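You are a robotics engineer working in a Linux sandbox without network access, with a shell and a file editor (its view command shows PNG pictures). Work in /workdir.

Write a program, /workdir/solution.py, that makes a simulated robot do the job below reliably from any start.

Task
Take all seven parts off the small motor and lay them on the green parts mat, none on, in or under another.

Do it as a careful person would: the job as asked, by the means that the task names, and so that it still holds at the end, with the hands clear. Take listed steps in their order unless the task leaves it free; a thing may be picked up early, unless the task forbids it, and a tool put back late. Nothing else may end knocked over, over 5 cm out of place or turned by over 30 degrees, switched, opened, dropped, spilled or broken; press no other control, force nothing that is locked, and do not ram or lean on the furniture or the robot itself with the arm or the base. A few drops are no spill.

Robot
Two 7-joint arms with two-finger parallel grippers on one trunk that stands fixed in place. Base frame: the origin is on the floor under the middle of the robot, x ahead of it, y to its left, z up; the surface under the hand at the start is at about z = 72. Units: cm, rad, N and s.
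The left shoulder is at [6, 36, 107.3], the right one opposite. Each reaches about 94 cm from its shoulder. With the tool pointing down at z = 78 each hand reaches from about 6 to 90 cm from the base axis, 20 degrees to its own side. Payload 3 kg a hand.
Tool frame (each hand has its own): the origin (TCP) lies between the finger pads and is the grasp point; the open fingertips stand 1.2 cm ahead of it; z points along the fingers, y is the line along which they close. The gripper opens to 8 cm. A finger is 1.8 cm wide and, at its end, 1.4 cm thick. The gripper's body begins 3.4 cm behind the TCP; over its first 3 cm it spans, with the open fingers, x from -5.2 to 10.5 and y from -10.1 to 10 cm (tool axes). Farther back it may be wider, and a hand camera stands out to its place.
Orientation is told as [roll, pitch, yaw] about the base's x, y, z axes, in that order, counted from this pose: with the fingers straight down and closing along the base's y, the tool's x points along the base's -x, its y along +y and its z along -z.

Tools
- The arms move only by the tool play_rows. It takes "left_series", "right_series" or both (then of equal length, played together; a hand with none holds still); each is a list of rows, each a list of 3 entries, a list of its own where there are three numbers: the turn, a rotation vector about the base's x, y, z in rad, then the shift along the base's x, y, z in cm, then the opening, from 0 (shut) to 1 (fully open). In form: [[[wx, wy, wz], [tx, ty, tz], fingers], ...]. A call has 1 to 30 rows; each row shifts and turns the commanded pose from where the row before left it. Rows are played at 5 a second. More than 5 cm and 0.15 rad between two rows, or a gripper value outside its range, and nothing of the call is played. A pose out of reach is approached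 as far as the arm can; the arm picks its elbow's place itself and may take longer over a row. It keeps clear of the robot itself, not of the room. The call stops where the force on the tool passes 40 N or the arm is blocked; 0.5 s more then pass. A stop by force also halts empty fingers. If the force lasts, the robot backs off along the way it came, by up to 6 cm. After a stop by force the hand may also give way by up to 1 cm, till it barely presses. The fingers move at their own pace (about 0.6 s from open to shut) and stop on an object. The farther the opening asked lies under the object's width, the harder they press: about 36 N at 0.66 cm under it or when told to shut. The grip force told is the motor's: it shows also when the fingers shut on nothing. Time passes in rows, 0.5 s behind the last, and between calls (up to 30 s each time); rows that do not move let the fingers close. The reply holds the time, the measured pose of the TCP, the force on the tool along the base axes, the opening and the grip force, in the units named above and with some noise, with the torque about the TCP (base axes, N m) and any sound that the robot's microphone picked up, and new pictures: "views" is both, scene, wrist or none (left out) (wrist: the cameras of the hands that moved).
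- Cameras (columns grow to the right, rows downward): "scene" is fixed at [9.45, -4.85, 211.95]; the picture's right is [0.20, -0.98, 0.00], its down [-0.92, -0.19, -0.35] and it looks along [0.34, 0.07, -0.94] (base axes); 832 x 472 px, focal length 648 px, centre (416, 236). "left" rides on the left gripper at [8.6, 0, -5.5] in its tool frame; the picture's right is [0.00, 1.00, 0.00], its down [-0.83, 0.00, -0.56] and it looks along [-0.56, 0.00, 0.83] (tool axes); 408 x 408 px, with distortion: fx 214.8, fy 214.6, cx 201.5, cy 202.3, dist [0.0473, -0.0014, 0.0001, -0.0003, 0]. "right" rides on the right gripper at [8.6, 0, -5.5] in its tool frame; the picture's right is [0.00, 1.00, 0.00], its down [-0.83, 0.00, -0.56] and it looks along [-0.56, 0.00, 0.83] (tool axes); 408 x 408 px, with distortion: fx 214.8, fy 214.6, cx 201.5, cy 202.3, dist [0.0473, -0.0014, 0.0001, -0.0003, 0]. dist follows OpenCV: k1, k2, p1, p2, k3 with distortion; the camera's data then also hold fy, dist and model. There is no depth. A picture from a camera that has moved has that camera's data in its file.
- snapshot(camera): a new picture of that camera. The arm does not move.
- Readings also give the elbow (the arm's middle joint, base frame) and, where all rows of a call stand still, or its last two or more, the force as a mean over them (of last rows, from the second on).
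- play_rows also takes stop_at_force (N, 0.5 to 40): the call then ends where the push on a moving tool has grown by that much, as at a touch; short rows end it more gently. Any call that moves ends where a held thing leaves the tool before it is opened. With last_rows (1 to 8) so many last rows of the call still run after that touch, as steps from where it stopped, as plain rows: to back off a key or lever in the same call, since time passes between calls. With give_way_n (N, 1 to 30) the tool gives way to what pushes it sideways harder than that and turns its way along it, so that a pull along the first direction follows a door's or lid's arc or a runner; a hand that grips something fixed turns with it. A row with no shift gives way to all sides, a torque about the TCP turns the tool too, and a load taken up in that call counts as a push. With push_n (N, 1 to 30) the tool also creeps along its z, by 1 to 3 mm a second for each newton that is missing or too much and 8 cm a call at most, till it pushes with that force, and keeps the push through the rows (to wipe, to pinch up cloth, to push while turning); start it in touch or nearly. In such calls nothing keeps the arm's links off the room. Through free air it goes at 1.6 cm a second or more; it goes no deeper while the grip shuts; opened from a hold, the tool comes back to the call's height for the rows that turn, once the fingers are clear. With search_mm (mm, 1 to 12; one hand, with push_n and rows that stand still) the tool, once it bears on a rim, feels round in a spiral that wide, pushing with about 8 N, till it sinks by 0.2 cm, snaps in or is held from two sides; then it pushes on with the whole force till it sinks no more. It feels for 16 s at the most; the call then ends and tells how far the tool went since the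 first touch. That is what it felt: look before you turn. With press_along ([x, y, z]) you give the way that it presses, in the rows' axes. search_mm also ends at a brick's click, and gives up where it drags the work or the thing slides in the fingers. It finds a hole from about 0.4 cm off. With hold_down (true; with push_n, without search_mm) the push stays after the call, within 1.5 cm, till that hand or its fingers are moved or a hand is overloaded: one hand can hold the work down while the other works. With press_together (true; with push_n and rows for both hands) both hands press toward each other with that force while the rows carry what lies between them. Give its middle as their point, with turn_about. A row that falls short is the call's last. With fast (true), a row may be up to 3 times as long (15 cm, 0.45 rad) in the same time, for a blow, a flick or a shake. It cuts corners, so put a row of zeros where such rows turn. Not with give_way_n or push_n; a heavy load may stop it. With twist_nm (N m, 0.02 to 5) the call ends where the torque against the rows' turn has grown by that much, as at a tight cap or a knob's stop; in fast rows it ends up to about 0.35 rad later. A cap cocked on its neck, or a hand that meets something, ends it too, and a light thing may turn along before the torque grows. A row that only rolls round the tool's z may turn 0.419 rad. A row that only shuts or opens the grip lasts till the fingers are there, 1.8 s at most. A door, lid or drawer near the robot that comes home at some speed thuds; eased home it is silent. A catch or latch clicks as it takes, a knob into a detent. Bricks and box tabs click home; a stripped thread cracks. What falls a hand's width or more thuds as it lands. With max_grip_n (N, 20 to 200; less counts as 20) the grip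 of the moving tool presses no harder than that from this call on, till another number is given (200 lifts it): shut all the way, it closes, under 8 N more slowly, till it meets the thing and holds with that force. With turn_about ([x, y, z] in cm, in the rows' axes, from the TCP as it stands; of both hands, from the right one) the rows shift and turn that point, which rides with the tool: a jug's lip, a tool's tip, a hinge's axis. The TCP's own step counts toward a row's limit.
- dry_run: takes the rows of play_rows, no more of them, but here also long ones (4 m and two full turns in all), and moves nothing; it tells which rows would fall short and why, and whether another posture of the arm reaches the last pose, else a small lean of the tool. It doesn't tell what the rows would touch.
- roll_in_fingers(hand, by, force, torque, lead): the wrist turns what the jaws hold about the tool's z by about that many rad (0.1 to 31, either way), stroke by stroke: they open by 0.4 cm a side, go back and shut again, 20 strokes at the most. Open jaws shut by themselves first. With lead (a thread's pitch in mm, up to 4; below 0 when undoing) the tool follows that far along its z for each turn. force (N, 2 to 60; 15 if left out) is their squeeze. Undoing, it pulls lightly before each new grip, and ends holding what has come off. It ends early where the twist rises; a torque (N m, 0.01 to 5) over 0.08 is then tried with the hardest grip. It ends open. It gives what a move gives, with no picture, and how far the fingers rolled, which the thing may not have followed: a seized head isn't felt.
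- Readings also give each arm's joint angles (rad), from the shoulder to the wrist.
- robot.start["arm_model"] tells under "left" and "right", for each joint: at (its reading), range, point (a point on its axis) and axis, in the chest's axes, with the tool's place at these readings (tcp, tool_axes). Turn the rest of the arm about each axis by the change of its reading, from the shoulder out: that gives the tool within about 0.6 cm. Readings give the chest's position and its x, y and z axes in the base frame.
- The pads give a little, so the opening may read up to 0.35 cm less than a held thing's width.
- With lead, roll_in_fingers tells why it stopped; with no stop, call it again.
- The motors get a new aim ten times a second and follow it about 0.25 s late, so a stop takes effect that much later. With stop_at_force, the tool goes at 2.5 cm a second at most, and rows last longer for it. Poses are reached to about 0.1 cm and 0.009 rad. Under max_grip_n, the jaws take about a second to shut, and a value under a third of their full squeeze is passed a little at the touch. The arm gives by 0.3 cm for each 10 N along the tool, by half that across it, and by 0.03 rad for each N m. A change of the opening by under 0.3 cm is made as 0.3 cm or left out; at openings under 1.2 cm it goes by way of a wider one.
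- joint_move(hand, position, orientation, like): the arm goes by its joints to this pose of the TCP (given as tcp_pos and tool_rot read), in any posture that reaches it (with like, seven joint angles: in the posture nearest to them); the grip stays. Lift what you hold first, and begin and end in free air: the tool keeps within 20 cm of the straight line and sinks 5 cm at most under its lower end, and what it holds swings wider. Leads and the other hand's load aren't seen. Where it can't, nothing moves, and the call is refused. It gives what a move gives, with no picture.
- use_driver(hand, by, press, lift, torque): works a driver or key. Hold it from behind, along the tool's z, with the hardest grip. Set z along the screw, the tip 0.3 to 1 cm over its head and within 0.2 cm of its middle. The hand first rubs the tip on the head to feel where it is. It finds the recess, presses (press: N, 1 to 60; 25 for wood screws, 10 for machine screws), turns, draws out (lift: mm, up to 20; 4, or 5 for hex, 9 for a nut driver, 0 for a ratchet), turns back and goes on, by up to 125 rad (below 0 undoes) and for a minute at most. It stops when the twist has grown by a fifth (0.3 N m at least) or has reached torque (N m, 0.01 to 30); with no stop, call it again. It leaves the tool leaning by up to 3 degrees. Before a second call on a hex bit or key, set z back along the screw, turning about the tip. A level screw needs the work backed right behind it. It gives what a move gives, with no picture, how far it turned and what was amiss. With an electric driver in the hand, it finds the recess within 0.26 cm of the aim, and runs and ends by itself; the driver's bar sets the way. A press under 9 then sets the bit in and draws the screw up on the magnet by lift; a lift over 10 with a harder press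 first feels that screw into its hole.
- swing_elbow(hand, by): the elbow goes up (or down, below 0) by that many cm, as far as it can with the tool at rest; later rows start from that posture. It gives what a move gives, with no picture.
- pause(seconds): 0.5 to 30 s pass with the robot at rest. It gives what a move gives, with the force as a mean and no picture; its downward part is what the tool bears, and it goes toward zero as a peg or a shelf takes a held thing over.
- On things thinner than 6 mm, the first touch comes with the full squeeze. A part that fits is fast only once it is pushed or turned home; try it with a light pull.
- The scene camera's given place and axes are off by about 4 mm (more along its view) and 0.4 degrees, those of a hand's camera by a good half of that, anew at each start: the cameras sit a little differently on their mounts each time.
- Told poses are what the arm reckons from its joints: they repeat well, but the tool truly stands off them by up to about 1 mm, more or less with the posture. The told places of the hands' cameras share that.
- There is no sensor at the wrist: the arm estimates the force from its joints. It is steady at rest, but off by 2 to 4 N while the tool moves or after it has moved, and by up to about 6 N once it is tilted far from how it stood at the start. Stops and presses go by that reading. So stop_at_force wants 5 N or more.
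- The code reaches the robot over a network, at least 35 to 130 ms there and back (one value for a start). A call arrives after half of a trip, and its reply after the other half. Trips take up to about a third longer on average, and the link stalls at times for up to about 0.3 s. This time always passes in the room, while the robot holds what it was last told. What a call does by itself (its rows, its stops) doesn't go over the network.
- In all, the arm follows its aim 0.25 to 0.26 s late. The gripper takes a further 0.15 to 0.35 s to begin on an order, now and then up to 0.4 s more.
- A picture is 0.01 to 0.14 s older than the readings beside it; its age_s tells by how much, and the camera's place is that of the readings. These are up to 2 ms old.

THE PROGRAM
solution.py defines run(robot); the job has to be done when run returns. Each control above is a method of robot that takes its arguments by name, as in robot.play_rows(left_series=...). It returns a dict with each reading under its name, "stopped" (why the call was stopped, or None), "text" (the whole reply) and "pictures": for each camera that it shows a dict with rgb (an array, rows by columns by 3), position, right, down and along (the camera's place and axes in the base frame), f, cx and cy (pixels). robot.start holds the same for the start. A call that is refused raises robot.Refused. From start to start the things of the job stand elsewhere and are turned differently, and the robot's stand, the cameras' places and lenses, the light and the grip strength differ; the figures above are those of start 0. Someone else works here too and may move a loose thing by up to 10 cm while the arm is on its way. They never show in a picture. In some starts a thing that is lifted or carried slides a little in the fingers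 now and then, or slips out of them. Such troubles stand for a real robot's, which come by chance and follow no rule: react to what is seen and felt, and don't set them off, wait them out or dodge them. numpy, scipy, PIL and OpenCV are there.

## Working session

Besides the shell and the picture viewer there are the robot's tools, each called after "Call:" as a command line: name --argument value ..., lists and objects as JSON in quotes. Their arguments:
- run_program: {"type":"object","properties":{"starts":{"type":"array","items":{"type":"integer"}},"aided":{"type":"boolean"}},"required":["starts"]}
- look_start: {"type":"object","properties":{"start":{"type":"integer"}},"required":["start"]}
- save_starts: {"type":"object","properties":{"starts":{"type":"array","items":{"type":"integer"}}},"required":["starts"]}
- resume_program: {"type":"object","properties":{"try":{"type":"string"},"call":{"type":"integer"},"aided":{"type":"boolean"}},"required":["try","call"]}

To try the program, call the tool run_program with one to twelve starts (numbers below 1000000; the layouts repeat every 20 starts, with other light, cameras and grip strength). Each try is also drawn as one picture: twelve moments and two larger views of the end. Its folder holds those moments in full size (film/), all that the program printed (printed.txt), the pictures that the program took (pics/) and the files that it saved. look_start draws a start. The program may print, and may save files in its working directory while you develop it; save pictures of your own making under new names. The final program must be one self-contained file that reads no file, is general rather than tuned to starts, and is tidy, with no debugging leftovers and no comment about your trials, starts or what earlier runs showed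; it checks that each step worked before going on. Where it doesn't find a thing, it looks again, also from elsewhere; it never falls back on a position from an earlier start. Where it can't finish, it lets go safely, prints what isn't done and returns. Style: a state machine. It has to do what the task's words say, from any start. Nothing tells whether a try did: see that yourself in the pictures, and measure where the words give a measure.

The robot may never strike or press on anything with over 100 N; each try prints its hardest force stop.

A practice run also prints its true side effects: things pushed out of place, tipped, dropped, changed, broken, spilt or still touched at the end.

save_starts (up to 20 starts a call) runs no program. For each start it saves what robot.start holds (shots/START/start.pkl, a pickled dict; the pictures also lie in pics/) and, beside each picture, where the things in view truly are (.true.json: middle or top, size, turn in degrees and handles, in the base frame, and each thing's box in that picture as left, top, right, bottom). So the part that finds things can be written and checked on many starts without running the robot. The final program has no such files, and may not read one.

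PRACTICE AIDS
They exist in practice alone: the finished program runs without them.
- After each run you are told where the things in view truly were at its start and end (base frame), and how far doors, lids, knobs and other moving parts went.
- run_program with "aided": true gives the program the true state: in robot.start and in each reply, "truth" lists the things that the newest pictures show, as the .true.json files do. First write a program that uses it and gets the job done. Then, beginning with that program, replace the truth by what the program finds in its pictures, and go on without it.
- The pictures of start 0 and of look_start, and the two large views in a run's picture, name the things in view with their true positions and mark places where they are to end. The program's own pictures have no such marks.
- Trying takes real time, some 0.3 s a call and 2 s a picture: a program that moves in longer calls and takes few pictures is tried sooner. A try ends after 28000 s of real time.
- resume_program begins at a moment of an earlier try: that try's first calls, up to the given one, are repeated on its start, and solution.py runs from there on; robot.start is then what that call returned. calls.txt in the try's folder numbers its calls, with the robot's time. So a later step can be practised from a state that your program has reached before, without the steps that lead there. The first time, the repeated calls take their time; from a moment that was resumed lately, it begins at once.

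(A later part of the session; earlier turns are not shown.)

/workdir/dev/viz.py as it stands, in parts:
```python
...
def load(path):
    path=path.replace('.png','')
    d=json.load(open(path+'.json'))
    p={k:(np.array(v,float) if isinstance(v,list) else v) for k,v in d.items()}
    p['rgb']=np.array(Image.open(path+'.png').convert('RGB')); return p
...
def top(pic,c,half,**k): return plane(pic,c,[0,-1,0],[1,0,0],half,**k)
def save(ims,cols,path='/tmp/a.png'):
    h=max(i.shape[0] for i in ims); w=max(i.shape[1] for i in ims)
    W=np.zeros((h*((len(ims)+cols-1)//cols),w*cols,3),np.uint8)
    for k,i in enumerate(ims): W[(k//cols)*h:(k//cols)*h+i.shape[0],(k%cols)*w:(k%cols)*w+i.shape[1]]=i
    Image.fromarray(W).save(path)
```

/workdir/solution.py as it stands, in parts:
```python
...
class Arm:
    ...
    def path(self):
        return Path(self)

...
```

Call:
run_program --starts '[212,213,214,215,216,217,218,219,209,211]'

```text
start 212: the program ran to its end; ended at 534 s after 210 calls; force stops 1, the hardest at 40 N; side effects: none; picture: runs/034_start212/film.png
truly, at the start (base frame, cm): green parts mat top [56.6, -15.5, 72.4], turned -90.0 degrees; copper head gasket middle [57.2, 17.0, 80.1], turned -90.0 degrees; finned head middle [58.6, 17.0, 82.4], turned -90.0 degrees; short cam housing middle [58.6, 17.0, 86.2], turned -90.0 degrees; black head bolt middle [55.4, 20.2, 84.0], turned -90.0 degrees; black head bolt middle [55.4, 13.8, 84.0], turned -90.0 degrees; black head bolt middle [61.8, 20.2, 84.0], turned -90.0 degrees; black head bolt middle [61.8, 13.8, 84.0], turned -90.0 degrees; tee socket wrench middle [55.6, 38.0, 78.0], turned 0.0 degrees
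truly, at the end (base frame, cm): green parts mat top [56.6, -15.5, 72.4], turned -90.0 degrees; copper head gasket middle [47.8, -4.0, 72.5], turned -90.0 degrees; finned head middle [62.9, -5.9, 74.6], turned -90.0 degrees; short cam housing middle [47.0, -18.3, 74.0], turned -90.0 degrees; black head bolt middle [63.3, -21.8, 73.0], turned 49.0 degrees; black head bolt middle [57.8, -27.3, 73.0], turned 44.0 degrees; black head bolt middle [66.2, -18.6, 73.0], turned 52.0 degrees; black head bolt middle [60.5, -24.7, 73.0], turned 45.0 degrees
All seven parts lie apart on the mat.

start 213: the program ran to its end; ended at 546 s after 212 calls; force stops 2, the hardest at 40 N; side effects: none; picture: runs/034_start213/film.png
truly, at the start (base frame, cm): green parts mat top [56.6, -15.5, 72.4], turned -90.0 degrees; copper head gasket middle [57.2, 17.0, 80.1], turned -90.0 degrees; finned head middle [58.6, 17.0, 82.4], turned -90.0 degrees; short cam housing middle [58.6, 17.0, 86.2], turned -90.0 degrees; black head bolt middle [55.4, 20.2, 84.0], turned -90.0 degrees; black head bolt middle [55.4, 13.8, 84.0], turned -90.0 degrees; black head bolt middle [61.8, 20.2, 84.0], turned -90.0 degrees; black head bolt middle [61.8, 13.8, 84.0], turned -90.0 degrees; tee socket wrench middle [55.6, 38.0, 78.0], turned 0.0 degrees; leaflet middle [79.3, 26.4, 85.3], turned -93.0 degrees
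truly, at the end (base frame, cm): green parts mat top [56.6, -15.5, 72.4], turned -90.0 degrees; copper head gasket middle [47.7, -4.1, 72.5], turned -90.0 degrees; finned head middle [63.1, -6.1, 74.6], turned -90.0 degrees; short cam housing middle [46.7, -18.6, 74.0], turned -89.0 degrees; black head bolt middle [63.2, -22.0, 73.0], turned 49.0 degrees; black head bolt middle [57.8, -27.7, 73.0], turned 43.0 degrees; black head bolt middle [66.3, -19.1, 73.0], turned 51.0 degrees; black head bolt middle [60.4, -24.9, 73.0], turned 46.0 degrees
All seven parts lie apart on the mat.

start 214: the program ran to its end; ended at 528 s after 208 calls; force stops 1, the hardest at 40 N; side effects: none; picture: runs/034_start214/film.png
truly, at the start (base frame, cm): green parts mat top [46.6, -20.5, 72.4], turned -90.0 degrees; copper head gasket middle [47.2, 12.0, 80.1], turned -90.0 degrees; finned head middle [48.6, 12.0, 82.4], turned -90.0 degrees; short cam housing middle [48.6, 12.0, 86.2], turned -90.0 degrees; black head bolt middle [45.4, 15.2, 84.0], turned -90.0 degrees; black head bolt middle [45.4, 8.8, 84.0], turned -90.0 degrees; black head bolt middle [51.8, 15.2, 84.0], turned -90.0 degrees; black head bolt middle [51.8, 8.8, 84.0], turned -90.0 degrees; tee socket wrench middle [45.6, 33.0, 78.0], turned 0.0 degrees; leaflet middle [74.9, 0.2, 85.3], turned -77.0 degrees
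truly, at the end (base frame, cm): green parts mat top [46.6, -20.5, 72.4], turned -90.0 degrees; copper head gasket middle [37.7, -9.0, 72.5], turned -89.0 degrees; finned head middle [53.0, -11.1, 74.6], turned -90.0 degrees; short cam housing middle [36.6, -23.4, 74.0], turned -90.0 degrees; black head bolt middle [53.2, -27.3, 73.0], turned 40.0 degrees; black head bolt middle [47.7, -32.5, 73.0], turned 37.0 degrees; black head bolt middle [56.1, -24.0, 73.0], turned 44.0 degrees; black head bolt middle [50.4, -29.9, 73.0], turned 38.0 degrees
All seven parts lie apart on the mat.

start 215: the program ran to its end; ended at 526 s after 203 calls; force stops 0; side effects: none; picture: runs/034_start215/film.png
truly, at the start (base frame, cm): green parts mat top [56.6, -10.5, 72.4], turned -90.0 degrees; copper head gasket middle [57.2, 22.0, 80.1], turned -90.0 degrees; finned head middle [58.6, 22.0, 82.4], turned -90.0 degrees; short cam housing middle [58.6, 22.0, 86.2], turned -90.0 degrees; black head bolt middle [55.4, 25.2, 84.0], turned -90.0 degrees; black head bolt middle [55.4, 18.8, 84.0], turned -90.0 degrees; black head bolt middle [61.8, 25.2, 84.0], turned -90.0 degrees; black head bolt middle [61.8, 18.8, 84.0], turned -90.0 degrees; tee socket wrench middle [55.6, 43.0, 78.0], turned 0.0 degrees
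truly, at the end (base frame, cm): green parts mat top [56.6, -10.5, 72.4], turned -90.0 degrees; copper head gasket middle [47.7, 0.9, 72.5], turned -90.0 degrees; finned head middle [62.9, -1.2, 74.6], turned -90.0 degrees; short cam housing middle [46.8, -13.4, 74.0], turned -90.0 degrees; black head bolt middle [63.2, -17.0, 73.0], turned 52.0 degrees; black head bolt middle [57.3, -22.6, 73.0], turned 45.0 degrees; black head bolt middle [66.3, -14.2, 73.0], turned 55.0 degrees; black head bolt middle [60.3, -19.9, 73.0], turned 48.0 degrees
All seven parts lie apart on the mat.

start 216: the program ran to its end; ended at 598 s after 237 calls; force stops 0; side effects: none; picture: runs/034_start216/film.png
truly, at the start (base frame, cm): green parts mat top [51.6, -10.5, 72.4], turned -90.0 degrees; finned head middle [53.6, 22.0, 82.4], turned -90.0 degrees; short cam housing middle [53.6, 22.0, 86.2], turned -90.0 degrees; black head bolt middle [50.4, 25.2, 84.0], turned -90.0 degrees; black head bolt middle [50.4, 18.8, 84.0], turned -90.0 degrees; black head bolt middle [56.8, 25.2, 84.0], turned -90.0 degrees; black head bolt middle [56.8, 18.8, 84.0], turned -90.0 degrees; tee socket wrench middle [50.6, 43.0, 78.0], turned 0.0 degrees; leaflet middle [79.3, 28.5, 85.3], turned -77.0 degrees
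truly, at the end (base frame, cm): green parts mat top [51.6, -10.5, 72.4], turned -90.0 degrees; copper head gasket middle [42.5, 1.0, 72.5], turned -90.0 degrees; finned head middle [58.0, -1.2, 74.6], turned -90.0 degrees; short cam housing middle [41.8, -13.6, 74.0], turned -90.0 degrees; black head bolt middle [58.3, -17.0, 73.0], turned 49.0 degrees; black head bolt middle [52.8, -22.8, 73.0], turned 42.0 degrees; black head bolt middle [61.1, -13.8, 73.0], turned 52.0 degrees; black head bolt middle [55.4, -19.6, 73.0], turned 46.0 degrees
Trouble with the finned head: stopped in row 12 (left hand): the held thing left the tool; the commanded pose is now the measured one
All seven parts lie apart on the mat.

start 217: the program ran to its end; ended at 527 s after 203 calls; force stops 1, the hardest at 40 N; side effects: none; picture: runs/034_start217/film.png
truly, at the start (base frame, cm): green parts mat top [56.6, -10.5, 72.4], turned -90.0 degrees; copper head gasket middle [57.2, 22.0, 80.1], turned -90.0 degrees; finned head middle [58.6, 22.0, 82.4], turned -90.0 degrees; short cam housing middle [58.6, 22.0, 86.2], turned -90.0 degrees; black head bolt middle [55.4, 25.2, 84.0], turned -90.0 degrees; black head bolt middle [55.4, 18.8, 84.0], turned -90.0 degrees; black head bolt middle [61.8, 25.2, 84.0], turned -90.0 degrees; black head bolt middle [61.8, 18.8, 84.0], turned -90.0 degrees; tee socket wrench middle [55.6, 43.0, 78.0], turned 0.0 degrees
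truly, at the end (base frame, cm): green parts mat top [56.6, -10.5, 72.4], turned -90.0 degrees; copper head gasket middle [47.6, 0.8, 72.5], turned -90.0 degrees; finned head middle [62.8, -1.2, 74.6], turned -90.0 degrees; short cam housing middle [46.6, -13.6, 74.0], turned -90.0 degrees; black head bolt middle [63.2, -17.4, 73.0], turned 50.0 degrees; black head bolt middle [57.9, -23.0, 73.0], turned 46.0 degrees; black head bolt middle [66.1, -14.3, 73.0], turned 53.0 degrees; black head bolt middle [60.3, -19.9, 73.0], turned 49.0 degrees
All seven parts lie apart on the mat.

start 218: the program ran to its end; ended at 521 s after 205 calls; force stops 2, the hardest at 40 N; side effects: none; picture: runs/034_start218/film.png
truly, at the start (base frame, cm): green parts mat top [46.6, -10.5, 72.4], turned -90.0 degrees; copper head gasket middle [47.2, 22.0, 80.1], turned -90.0 degrees; finned head middle [48.6, 22.0, 82.4], turned -90.0 degrees; short cam housing middle [48.6, 22.0, 86.2], turned -90.0 degrees; black head bolt middle [45.4, 25.2, 84.0], turned -90.0 degrees; black head bolt middle [45.4, 18.8, 84.0], turned -90.0 degrees; black head bolt middle [51.8, 25.2, 84.0], turned -90.0 degrees; black head bolt middle [51.8, 18.8, 84.0], turned -90.0 degrees; tee socket wrench middle [45.6, 43.0, 78.0], turned 0.0 degrees; leaflet middle [71.9, 17.1, 85.3], turned -76.0 degrees
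truly, at the end (base frame, cm): green parts mat top [46.6, -10.5, 72.4], turned -90.0 degrees; copper head gasket middle [37.8, 0.9, 72.5], turned -90.0 degrees; finned head middle [53.0, -1.1, 74.6], turned -90.0 degrees; short cam housing middle [37.1, -13.5, 74.0], turned -90.0 degrees; black head bolt middle [53.3, -17.1, 73.0], turned 46.0 degrees; black head bolt middle [47.6, -22.8, 73.0], turned 40.0 degrees; black head bolt middle [56.3, -14.2, 73.0], turned 48.0 degrees; black head bolt middle [50.5, -20.1, 73.0], turned 41.0 degrees
All seven parts lie apart on the mat.

start 219: the program ran to its end; ended at 545 s after 209 calls; force stops 0; side effects: none; picture: runs/034_start219/film.png
truly, at the start (base frame, cm): green parts mat top [56.6, -20.5, 72.4], turned -90.0 degrees; copper head gasket middle [57.2, 12.0, 80.1], turned -90.0 degrees; finned head middle [58.6, 12.0, 82.4], turned -90.0 degrees; short cam housing middle [58.6, 12.0, 86.2], turned -90.0 degrees; black head bolt middle [55.4, 15.2, 84.0], turned -90.0 degrees; black head bolt middle [55.4, 8.8, 84.0], turned -90.0 degrees; black head bolt middle [61.8, 15.2, 84.0], turned -90.0 degrees; black head bolt middle [61.8, 8.8, 84.0], turned -90.0 degrees; tee socket wrench middle [55.6, 33.0, 78.0], turned 0.0 degrees
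truly, at the end (base frame, cm): green parts mat top [56.6, -20.5, 72.4], turned -90.0 degrees; copper head gasket middle [47.7, -9.4, 72.5], turned -90.0 degrees; finned head middle [62.9, -11.0, 74.6], turned -90.0 degrees; short cam housing middle [46.9, -23.6, 74.0], turned -90.0 degrees; black head bolt middle [63.1, -27.1, 73.0], turned 47.0 degrees; black head bolt middle [57.9, -32.7, 73.0], turned 42.0 degrees; black head bolt middle [66.1, -24.5, 73.0], turned 46.0 degrees; black head bolt middle [60.6, -30.0, 73.0], turned 43.0 degrees
All seven parts lie apart on the mat.

start 209: the program ran to its end; ended at 513 s after 198 calls; force stops 0; side effects: none; picture: runs/034_start209/film.png
truly, at the start (base frame, cm): green parts mat top [41.6, -15.5, 72.4], turned -90.0 degrees; finned head middle [43.6, 17.0, 82.4], turned -90.0 degrees; short cam housing middle [43.6, 17.0, 86.2], turned -90.0 degrees; black head bolt middle [40.4, 20.2, 84.0], turned -90.0 degrees; black head bolt middle [40.4, 13.8, 84.0], turned -90.0 degrees; black head bolt middle [46.8, 20.2, 84.0], turned -90.0 degrees; black head bolt middle [46.8, 13.8, 84.0], turned -90.0 degrees; leaflet middle [73.2, 19.4, 85.3], turned -92.0 degrees; tee socket wrench middle [40.6, 38.0, 78.0], turned 0.0 degrees
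truly, at the end (base frame, cm): green parts mat top [41.6, -15.5, 72.4], turned -90.0 degrees; copper head gasket middle [32.6, -2.7, 72.5], turned -90.0 degrees; finned head middle [47.9, -6.2, 74.6], turned -90.0 degrees; short cam housing middle [33.3, -14.4, 74.0], turned -89.0 degrees; black head bolt middle [48.2, -21.9, 73.0], turned 40.0 degrees; black head bolt middle [41.9, -28.1, 73.0], turned 31.0 degrees; black head bolt middle [51.1, -19.1, 73.0], turned 43.0 degrees; black head bolt middle [45.4, -24.8, 73.0], turned 37.0 degrees
Trouble with the cam housing: stopped in row 18 (left hand): the held thing left the tool; the commanded pose is now the measured one
All seven parts lie apart on the mat.

start 211: the program ran to its end; ended at 517 s after 202 calls; force stops 0; side effects: none; picture: runs/034_start211/film.png
truly, at the start (base frame, cm): green parts mat top [51.6, -10.5, 72.4], turned -90.0 degrees; copper head gasket middle [52.2, 22.0, 80.1], turned -90.0 degrees; finned head middle [53.6, 22.0, 82.4], turned -90.0 degrees; short cam housing middle [53.6, 22.0, 86.2], turned -90.0 degrees; black head bolt middle [50.4, 25.2, 84.0], turned -90.0 degrees; black head bolt middle [50.4, 18.8, 84.0], turned -90.0 degrees; black head bolt middle [56.8, 25.2, 84.0], turned -90.0 degrees; black head bolt middle [56.8, 18.8, 84.0], turned -90.0 degrees; tee socket wrench middle [50.6, 43.0, 78.0], turned 0.0 degrees; leaflet middle [82.8, 12.9, 85.3], turned -94.0 degrees
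truly, at the end (base frame, cm): green parts mat top [51.6, -10.5, 72.4], turned -90.0 degrees; copper head gasket middle [42.8, 1.0, 72.5], turned -91.0 degrees; finned head middle [58.4, -0.9, 74.6], turned -90.0 degrees; short cam housing middle [42.0, -13.4, 74.0], turned -89.0 degrees; black head bolt middle [58.3, -16.7, 73.0], turned 48.0 degrees; black head bolt middle [53.0, -22.4, 73.0], turned 41.0 degrees; black head bolt middle [61.3, -13.7, 73.0], turned 51.0 degrees; black head bolt middle [55.5, -19.4, 73.0], turned 45.0 degrees
All seven parts lie apart on the mat.
```

Call:
run_program --starts '[200,201,202,203,204,205,206,207,208,210]'

```text
start 200: the program ran to its end; ended at 525 s after 206 calls; force stops 0; side effects: none; picture: runs/035_start200/film.png
truly, at the start (base frame, cm): green parts mat top [56.6, -15.5, 72.4], turned -90.0 degrees; copper head gasket middle [57.2, 17.0, 80.1], turned -90.0 degrees; finned head middle [58.6, 17.0, 82.4], turned -90.0 degrees; short cam housing middle [58.6, 17.0, 86.2], turned -90.0 degrees; black head bolt middle [55.4, 20.2, 84.0], turned -90.0 degrees; black head bolt middle [55.4, 13.8, 84.0], turned -90.0 degrees; black head bolt middle [61.8, 20.2, 84.0], turned -90.0 degrees; black head bolt middle [61.8, 13.8, 84.0], turned -90.0 degrees; tee socket wrench middle [55.6, 38.0, 78.0], turned 0.0 degrees; leaflet middle [83.6, 28.7, 85.3], turned -85.0 degrees
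truly, at the end (base frame, cm): green parts mat top [56.6, -15.5, 72.4], turned -90.0 degrees; copper head gasket middle [47.7, -4.0, 72.5], turned -90.0 degrees; finned head middle [63.0, -6.0, 74.6], turned -90.0 degrees; short cam housing middle [47.0, -18.6, 74.0], turned -90.0 degrees; black head bolt middle [63.5, -21.9, 73.0], turned 50.0 degrees; black head bolt middle [57.4, -27.7, 73.0], turned 42.0 degrees; black head bolt middle [66.2, -19.0, 73.0], turned 51.0 degrees; black head bolt middle [60.7, -24.8, 73.0], turned 46.0 degrees
All seven parts lie apart on the mat.

start 201: the program ran to its end; ended at 614 s after 245 calls; force stops 0; side effects: none; picture: runs/035_start201/film.png
truly, at the start (base frame, cm): green parts mat top [61.6, -15.5, 72.4], turned -90.0 degrees; copper head gasket middle [62.2, 17.0, 80.1], turned -90.0 degrees; finned head middle [63.6, 17.0, 82.4], turned -90.0 degrees; short cam housing middle [63.6, 17.0, 86.2], turned -90.0 degrees; black head bolt middle [60.4, 20.2, 84.0], turned -90.0 degrees; black head bolt middle [60.4, 13.8, 84.0], turned -90.0 degrees; black head bolt middle [66.8, 20.2, 84.0], turned -90.0 degrees; black head bolt middle [66.8, 13.8, 84.0], turned -90.0 degrees; tee socket wrench middle [60.6, 38.0, 78.0], turned 0.0 degrees
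truly, at the end (base frame, cm): 
Trouble with the finned head: stopped in row 8 (left hand): the held thing left the tool; the commanded pose is now the measured one
All seven parts lie apart on the mat.

start 202: the program ran to its end; ended at 519 s after 207 calls; force stops 3, the hardest at 40 N; side effects: none; picture: runs/035_start202/film.png
truly, at the start (base frame, cm): green parts mat top [46.6, -10.5, 72.4], turned -90.0 degrees; copper head gasket middle [47.2, 22.0, 80.1], turned -90.0 degrees; finned head middle [48.6, 22.0, 82.4], turned -90.0 degrees; short cam housing middle [48.6, 22.0, 86.2], turned -90.0 degrees; black head bolt middle [45.4, 25.2, 84.0], turned -90.0 degrees; black head bolt middle [45.4, 18.8, 84.0], turned -90.0 degrees; black head bolt middle [51.8, 25.2, 84.0], turned -90.0 degrees; black head bolt middle [51.8, 18.8, 84.0], turned -90.0 degrees; tee socket wrench middle [45.6, 43.0, 78.0], turned 0.0 degrees; leaflet middle [76.7, 14.0, 85.3], turned -95.0 degrees
truly, at the end (base frame, cm): green parts mat top [46.6, -10.5, 72.4], turned -90.0 degrees; copper head gasket middle [37.9, 0.8, 72.5], turned -90.0 degrees; finned head middle [53.3, -1.3, 74.6], turned -90.0 degrees; short cam housing middle [37.1, -13.7, 74.0], turned -90.0 degrees; black head bolt middle [53.5, -17.1, 73.0], turned 47.0 degrees; black head bolt middle [47.8, -22.7, 73.0], turned 40.0 degrees; black head bolt middle [56.4, -14.2, 73.0], turned 50.0 degrees; black head bolt middle [50.5, -19.8, 73.0], turned 42.0 degrees
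All seven parts lie apart on the mat.

start 203: the program ran to its end; ended at 743 s after 314 calls; force stops 1, the hardest at 40 N; side effects: none; picture: runs/035_start203/film.png
truly, at the start (base frame, cm): green parts mat top [51.6, -10.5, 72.4], turned -90.0 degrees; copper head gasket middle [52.2, 22.0, 80.1], turned -90.0 degrees; finned head middle [53.6, 22.0, 82.4], turned -90.0 degrees; short cam housing middle [53.6, 22.0, 86.2], turned -90.0 degrees; black head bolt middle [50.4, 25.2, 84.0], turned -90.0 degrees; black head bolt middle [50.4, 18.8, 84.0], turned -90.0 degrees; black head bolt middle [56.8, 25.2, 84.0], turned -90.0 degrees; black head bolt middle [56.8, 18.8, 84.0], turned -90.0 degrees; tee socket wrench middle [50.6, 43.0, 78.0], turned 0.0 degrees; leaflet middle [77.2, 23.4, 85.3], turned -82.0 degrees
truly, at the end (base frame, cm): 
Trouble with the cam housing: stopped in row 10 (left hand): the held thing left the tool; the commanded pose is now the measured one
Trouble with the cam housing: stopped in row 5 (left hand): the held thing left the tool; the commanded pose is now the measured one
Trouble with the cam housing: stopped in row 4 (left hand): the held thing left the tool; the commanded pose is now the measured one
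All seven parts lie apart on the mat.

start 204: the program ran to its end; ended at 514 s after 201 calls; force stops 0; side effects: none; picture: runs/035_start204/film.png
truly, at the start (base frame, cm): green parts mat top [46.6, -15.5, 72.4], turned -90.0 degrees; copper head gasket middle [47.2, 17.0, 80.1], turned -90.0 degrees; finned head middle [48.6, 17.0, 82.4], turned -90.0 degrees; short cam housing middle [48.6, 17.0, 86.2], turned -90.0 degrees; black head bolt middle [45.4, 20.2, 84.0], turned -90.0 degrees; black head bolt middle [45.4, 13.8, 84.0], turned -90.0 degrees; black head bolt middle [51.8, 20.2, 84.0], turned -90.0 degrees; black head bolt middle [51.8, 13.8, 84.0], turned -90.0 degrees; tee socket wrench middle [45.6, 38.0, 78.0], turned 0.0 degrees; leaflet middle [72.6, 23.1, 85.3], turned -84.0 degrees
truly, at the end (base frame, cm): green parts mat top [46.6, -15.5, 72.4], turned -90.0 degrees; copper head gasket middle [37.7, -4.0, 72.5], turned -90.0 degrees; finned head middle [53.1, -6.0, 74.6], turned -90.0 degrees; short cam housing middle [37.0, -18.7, 74.0], turned -90.0 degrees; black head bolt middle [53.2, -22.1, 73.0], turned 42.0 degrees; black head bolt middle [48.0, -27.7, 73.0], turned 38.0 degrees; black head bolt middle [56.4, -19.0, 73.0], turned 46.0 degrees; black head bolt middle [50.5, -24.8, 73.0], turned 40.0 degrees
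All seven parts lie apart on the mat.

start 205: the program ran to its end; ended at 532 s after 204 calls; force stops 2, the hardest at 40 N; side effects: none; picture: runs/035_start205/film.png
truly, at the start (base frame, cm): green parts mat top [46.6, -10.5, 72.4], turned -90.0 degrees; copper head gasket middle [47.2, 22.0, 80.1], turned -90.0 degrees; finned head middle [48.6, 22.0, 82.4], turned -90.0 degrees; short cam housing middle [48.6, 22.0, 86.2], turned -90.0 degrees; black head bolt middle [45.4, 25.2, 84.0], turned -90.0 degrees; black head bolt middle [45.4, 18.8, 84.0], turned -90.0 degrees; black head bolt middle [51.8, 25.2, 84.0], turned -90.0 degrees; black head bolt middle [51.8, 18.8, 84.0], turned -90.0 degrees; tee socket wrench middle [45.6, 43.0, 78.0], turned 0.0 degrees; leaflet middle [73.9, 25.1, 85.3], turned -86.0 degrees
truly, at the end (base frame, cm): green parts mat top [46.6, -10.5, 72.4], turned -90.0 degrees; copper head gasket middle [37.7, 0.8, 72.5], turned -90.0 degrees; finned head middle [52.9, -1.1, 74.6], turned -90.0 degrees; short cam housing middle [36.8, -13.5, 74.0], turned -90.0 degrees; black head bolt middle [53.2, -17.0, 73.0], turned 46.0 degrees; black head bolt middle [47.4, -23.3, 73.0], turned 41.0 degrees; black head bolt middle [56.4, -14.1, 73.0], turned 50.0 degrees; black head bolt middle [50.4, -20.0, 73.0], turned 42.0 degrees
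All seven parts lie apart on the mat.

start 206: the program ran to its end; ended at 541 s after 207 calls; force stops 4, the hardest at 40 N; side effects: none; picture: runs/035_start206/film.png
truly, at the start (base frame, cm): green parts mat top [46.6, -10.5, 72.4], turned -90.0 degrees; copper head gasket middle [47.2, 22.0, 80.1], turned -90.0 degrees; finned head middle [48.6, 22.0, 82.4], turned -90.0 degrees; short cam housing middle [48.6, 22.0, 86.2], turned -90.0 degrees; black head bolt middle [45.4, 25.2, 84.0], turned -90.0 degrees; black head bolt middle [45.4, 18.8, 84.0], turned -90.0 degrees; black head bolt middle [51.8, 25.2, 84.0], turned -90.0 degrees; black head bolt middle [51.8, 18.8, 84.0], turned -90.0 degrees; tee socket wrench middle [45.6, 43.0, 78.0], turned 0.0 degrees; leaflet middle [72.4, 30.6, 85.3], turned -103.0 degrees
truly, at the end (base frame, cm): green parts mat top [46.6, -10.5, 72.4], turned -90.0 degrees; copper head gasket middle [37.8, 0.9, 72.5], turned -90.0 degrees; finned head middle [53.1, -1.1, 74.6], turned -90.0 degrees; short cam housing middle [36.8, -13.8, 74.0], turned -90.0 degrees; black head bolt middle [53.2, -17.2, 73.0], turned 46.0 degrees; black head bolt middle [47.5, -22.8, 73.0], turned 39.0 degrees; black head bolt middle [56.3, -14.3, 73.0], turned 49.0 degrees; black head bolt middle [50.4, -19.9, 73.0], turned 42.0 degrees
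All seven parts lie apart on the mat.

start 207: the program ran to its end; ended at 524 s after 208 calls; force stops 2, the hardest at 40 N; side effects: none; picture: runs/035_start207/film.png
truly, at the start (base frame, cm): green parts mat top [51.6, -15.5, 72.4], turned -90.0 degrees; copper head gasket middle [52.2, 17.0, 80.1], turned -90.0 degrees; finned head middle [53.6, 17.0, 82.4], turned -90.0 degrees; short cam housing middle [53.6, 17.0, 86.2], turned -90.0 degrees; black head bolt middle [50.4, 20.2, 84.0], turned -90.0 degrees; black head bolt middle [50.4, 13.8, 84.0], turned -90.0 degrees; black head bolt middle [56.8, 20.2, 84.0], turned -90.0 degrees; black head bolt middle [56.8, 13.8, 84.0], turned -90.0 degrees; tee socket wrench middle [50.6, 38.0, 78.0], turned 0.0 degrees; leaflet middle [82.7, 18.7, 85.3], turned -93.0 degrees
truly, at the end (base frame, cm): green parts mat top [51.6, -15.5, 72.4], turned -90.0 degrees; copper head gasket middle [42.9, -4.2, 72.5], turned -91.0 degrees; finned head middle [58.1, -6.1, 74.6], turned -90.0 degrees; short cam housing middle [41.9, -18.4, 74.0], turned -90.0 degrees; black head bolt middle [58.6, -22.2, 73.0], turned 46.0 degrees; black head bolt middle [52.7, -27.6, 73.0], turned 52.0 degrees; black head bolt middle [61.4, -19.2, 73.0], turned 49.0 degrees; black head bolt middle [55.5, -24.9, 73.0], turned 43.0 degrees
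All seven parts lie apart on the mat.

start 208: the program ran to its end; ended at 539 s after 208 calls; force stops 2, the hardest at 40 N; side effects: none; picture: runs/035_start208/film.png
truly, at the start (base frame, cm): green parts mat top [56.6, -20.5, 72.4], turned -90.0 degrees; copper head gasket middle [57.2, 12.0, 80.1], turned -90.0 degrees; finned head middle [58.6, 12.0, 82.4], turned -90.0 degrees; short cam housing middle [58.6, 12.0, 86.2], turned -90.0 degrees; black head bolt middle [55.4, 15.2, 84.0], turned -90.0 degrees; black head bolt middle [55.4, 8.8, 84.0], turned -90.0 degrees; black head bolt middle [61.8, 15.2, 84.0], turned -90.0 degrees; black head bolt middle [61.8, 8.8, 84.0], turned -90.0 degrees; tee socket wrench middle [55.6, 33.0, 78.0], turned 0.0 degrees; leaflet middle [85.4, 18.2, 85.3], turned -89.0 degrees
truly, at the end (base frame, cm): green parts mat top [56.6, -20.5, 72.4], turned -90.0 degrees; copper head gasket middle [47.6, -9.0, 72.5], turned -90.0 degrees; finned head middle [63.0, -11.0, 74.6], turned -90.0 degrees; short cam housing middle [46.9, -23.6, 74.0], turned -90.0 degrees; black head bolt middle [63.5, -27.1, 73.0], turned 48.0 degrees; black head bolt middle [57.7, -32.6, 73.0], turned 41.0 degrees; black head bolt middle [66.5, -24.1, 73.0], turned 58.0 degrees; black head bolt middle [60.6, -30.0, 73.0], turned 43.0 degrees
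All seven parts lie apart on the mat.

start 210: the program ran to its end; ended at 705 s after 259 calls; force stops 0; side effects: none; picture: runs/035_start210/film.png
truly, at the start (base frame, cm): green parts mat top [46.6, -25.5, 72.4], turned -90.0 degrees; finned head middle [48.6, 7.0, 82.4], turned -90.0 degrees; short cam housing middle [48.6, 7.0, 86.2], turned -90.0 degrees; black head bolt middle [45.4, 10.2, 84.0], turned -90.0 degrees; black head bolt middle [45.4, 3.8, 84.0], turned -90.0 degrees; black head bolt middle [51.8, 10.2, 84.0], turned -90.0 degrees; black head bolt middle [51.8, 3.8, 84.0], turned -90.0 degrees; tee socket wrench middle [45.6, 28.0, 78.0], turned 0.0 degrees; leaflet middle [74.5, 12.5, 85.3], turned -79.0 degrees
truly, at the end (base frame, cm): green parts mat top [46.6, -25.5, 72.4], turned -90.0 degrees; copper head gasket middle [38.4, -14.1, 72.5], turned -112.0 degrees; finned head middle [53.4, -16.2, 74.6], turned -89.0 degrees; short cam housing middle [36.9, -28.5, 74.0], turned -90.0 degrees; black head bolt middle [53.5, -32.1, 73.0], turned 39.0 degrees; black head bolt middle [47.8, -37.8, 73.0], turned 34.0 degrees; black head bolt middle [56.4, -29.2, 73.0], turned 41.0 degrees; black head bolt middle [50.4, -35.1, 73.0], turned 35.0 degrees
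Trouble with the gasket: stopped in row 10 (left hand): the held thing left the tool; the commanded pose is now the measured one
Trouble with the gasket: the fingers missed it
All seven parts lie apart on the mat.
```

View /workdir/runs/034_start209/film.png

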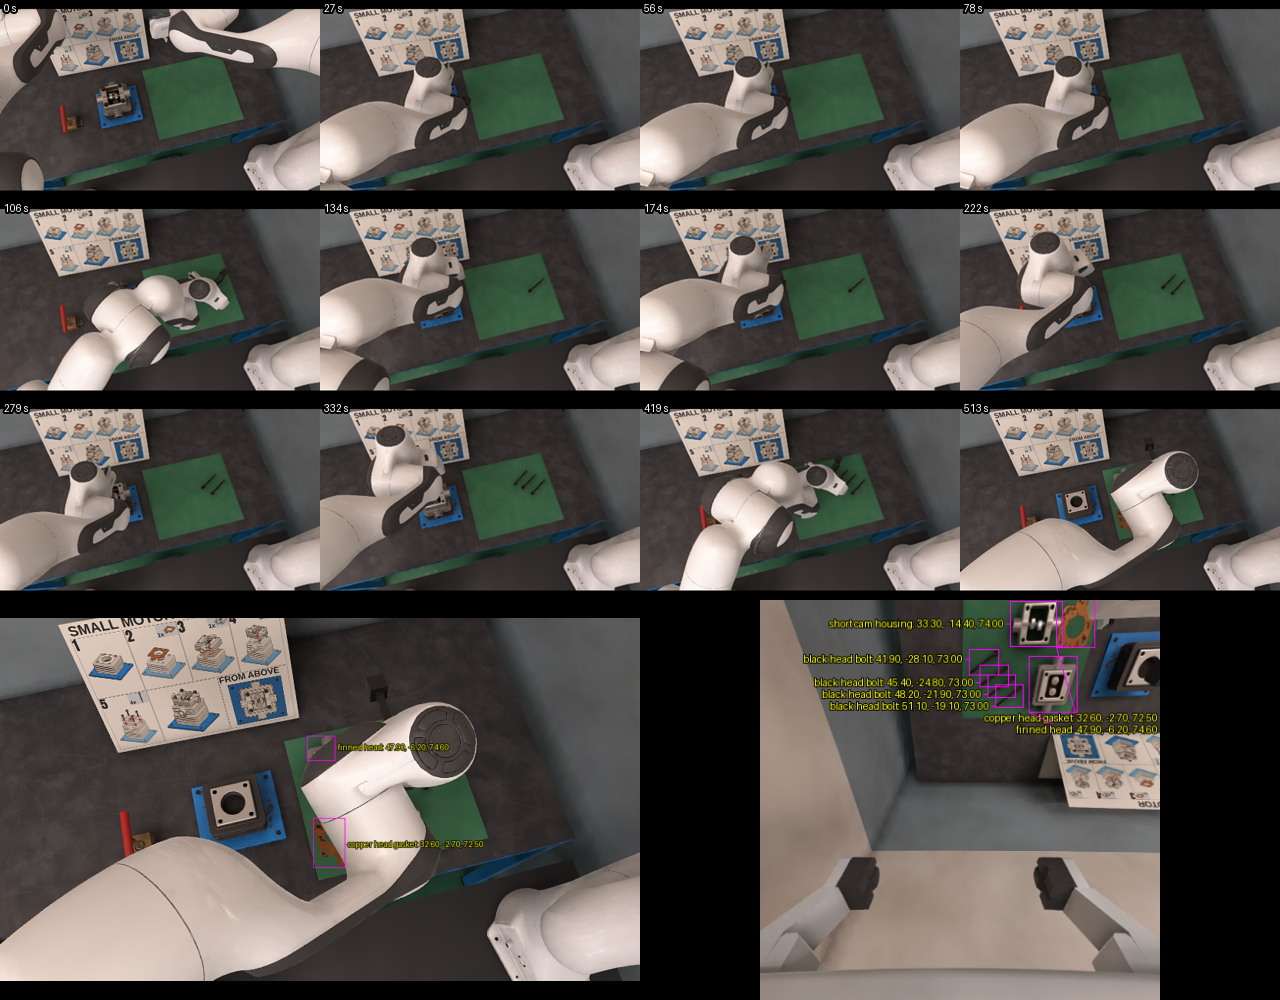

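```bash
cd /workdir; python - <<'E'
import sys,glob; sys.path[:0]=['/workdir/dev']
import viz,cv2
ims=[]
for d,c in (('035_start201',(61.6,-15.5)),('035_start203',(51.6,-10.5)),('035_start210',(46.6,-25.5)),('034_start209',(41.6,-15.5)),('034_start216',(51.6,-10.5))):
    p=viz.load(sorted(glob.glob(f'runs/{d}/pics/*_left.png'))[-1])
    im=viz.top(p,[*c,72.4],21,res=7,grid=0,gain=1.3); cv2.putText(im,d[-3:],(4,14),0,.5,(255,255,0),1); ims.append(im)
viz.save(ims,5)
E
cmp solution.py runs/035_start210/solution.py && cmp solution.py runs/034_start212/solution.py && echo same; grep -n "open(\|truth\|log(" solution.py
```

```text
same
126:        self.layers = {'metal': np.log(red),
127:                       'light': np.log(green + blue),
```

View /tmp/a.png

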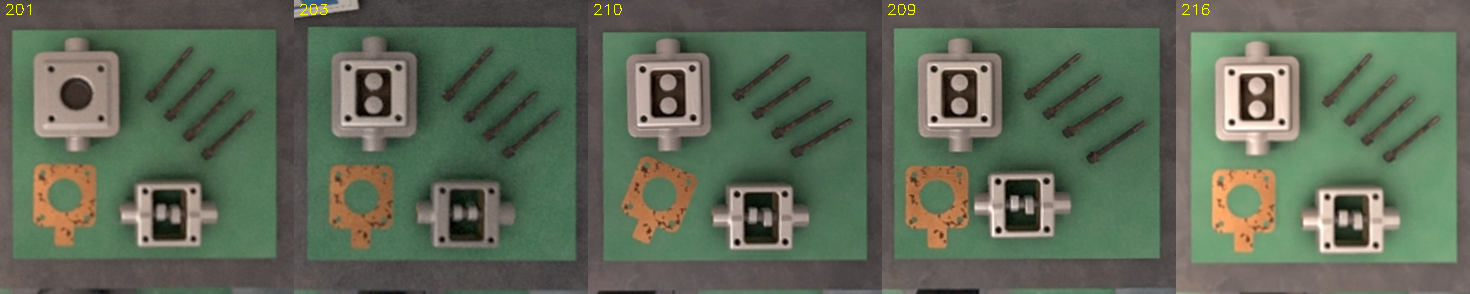

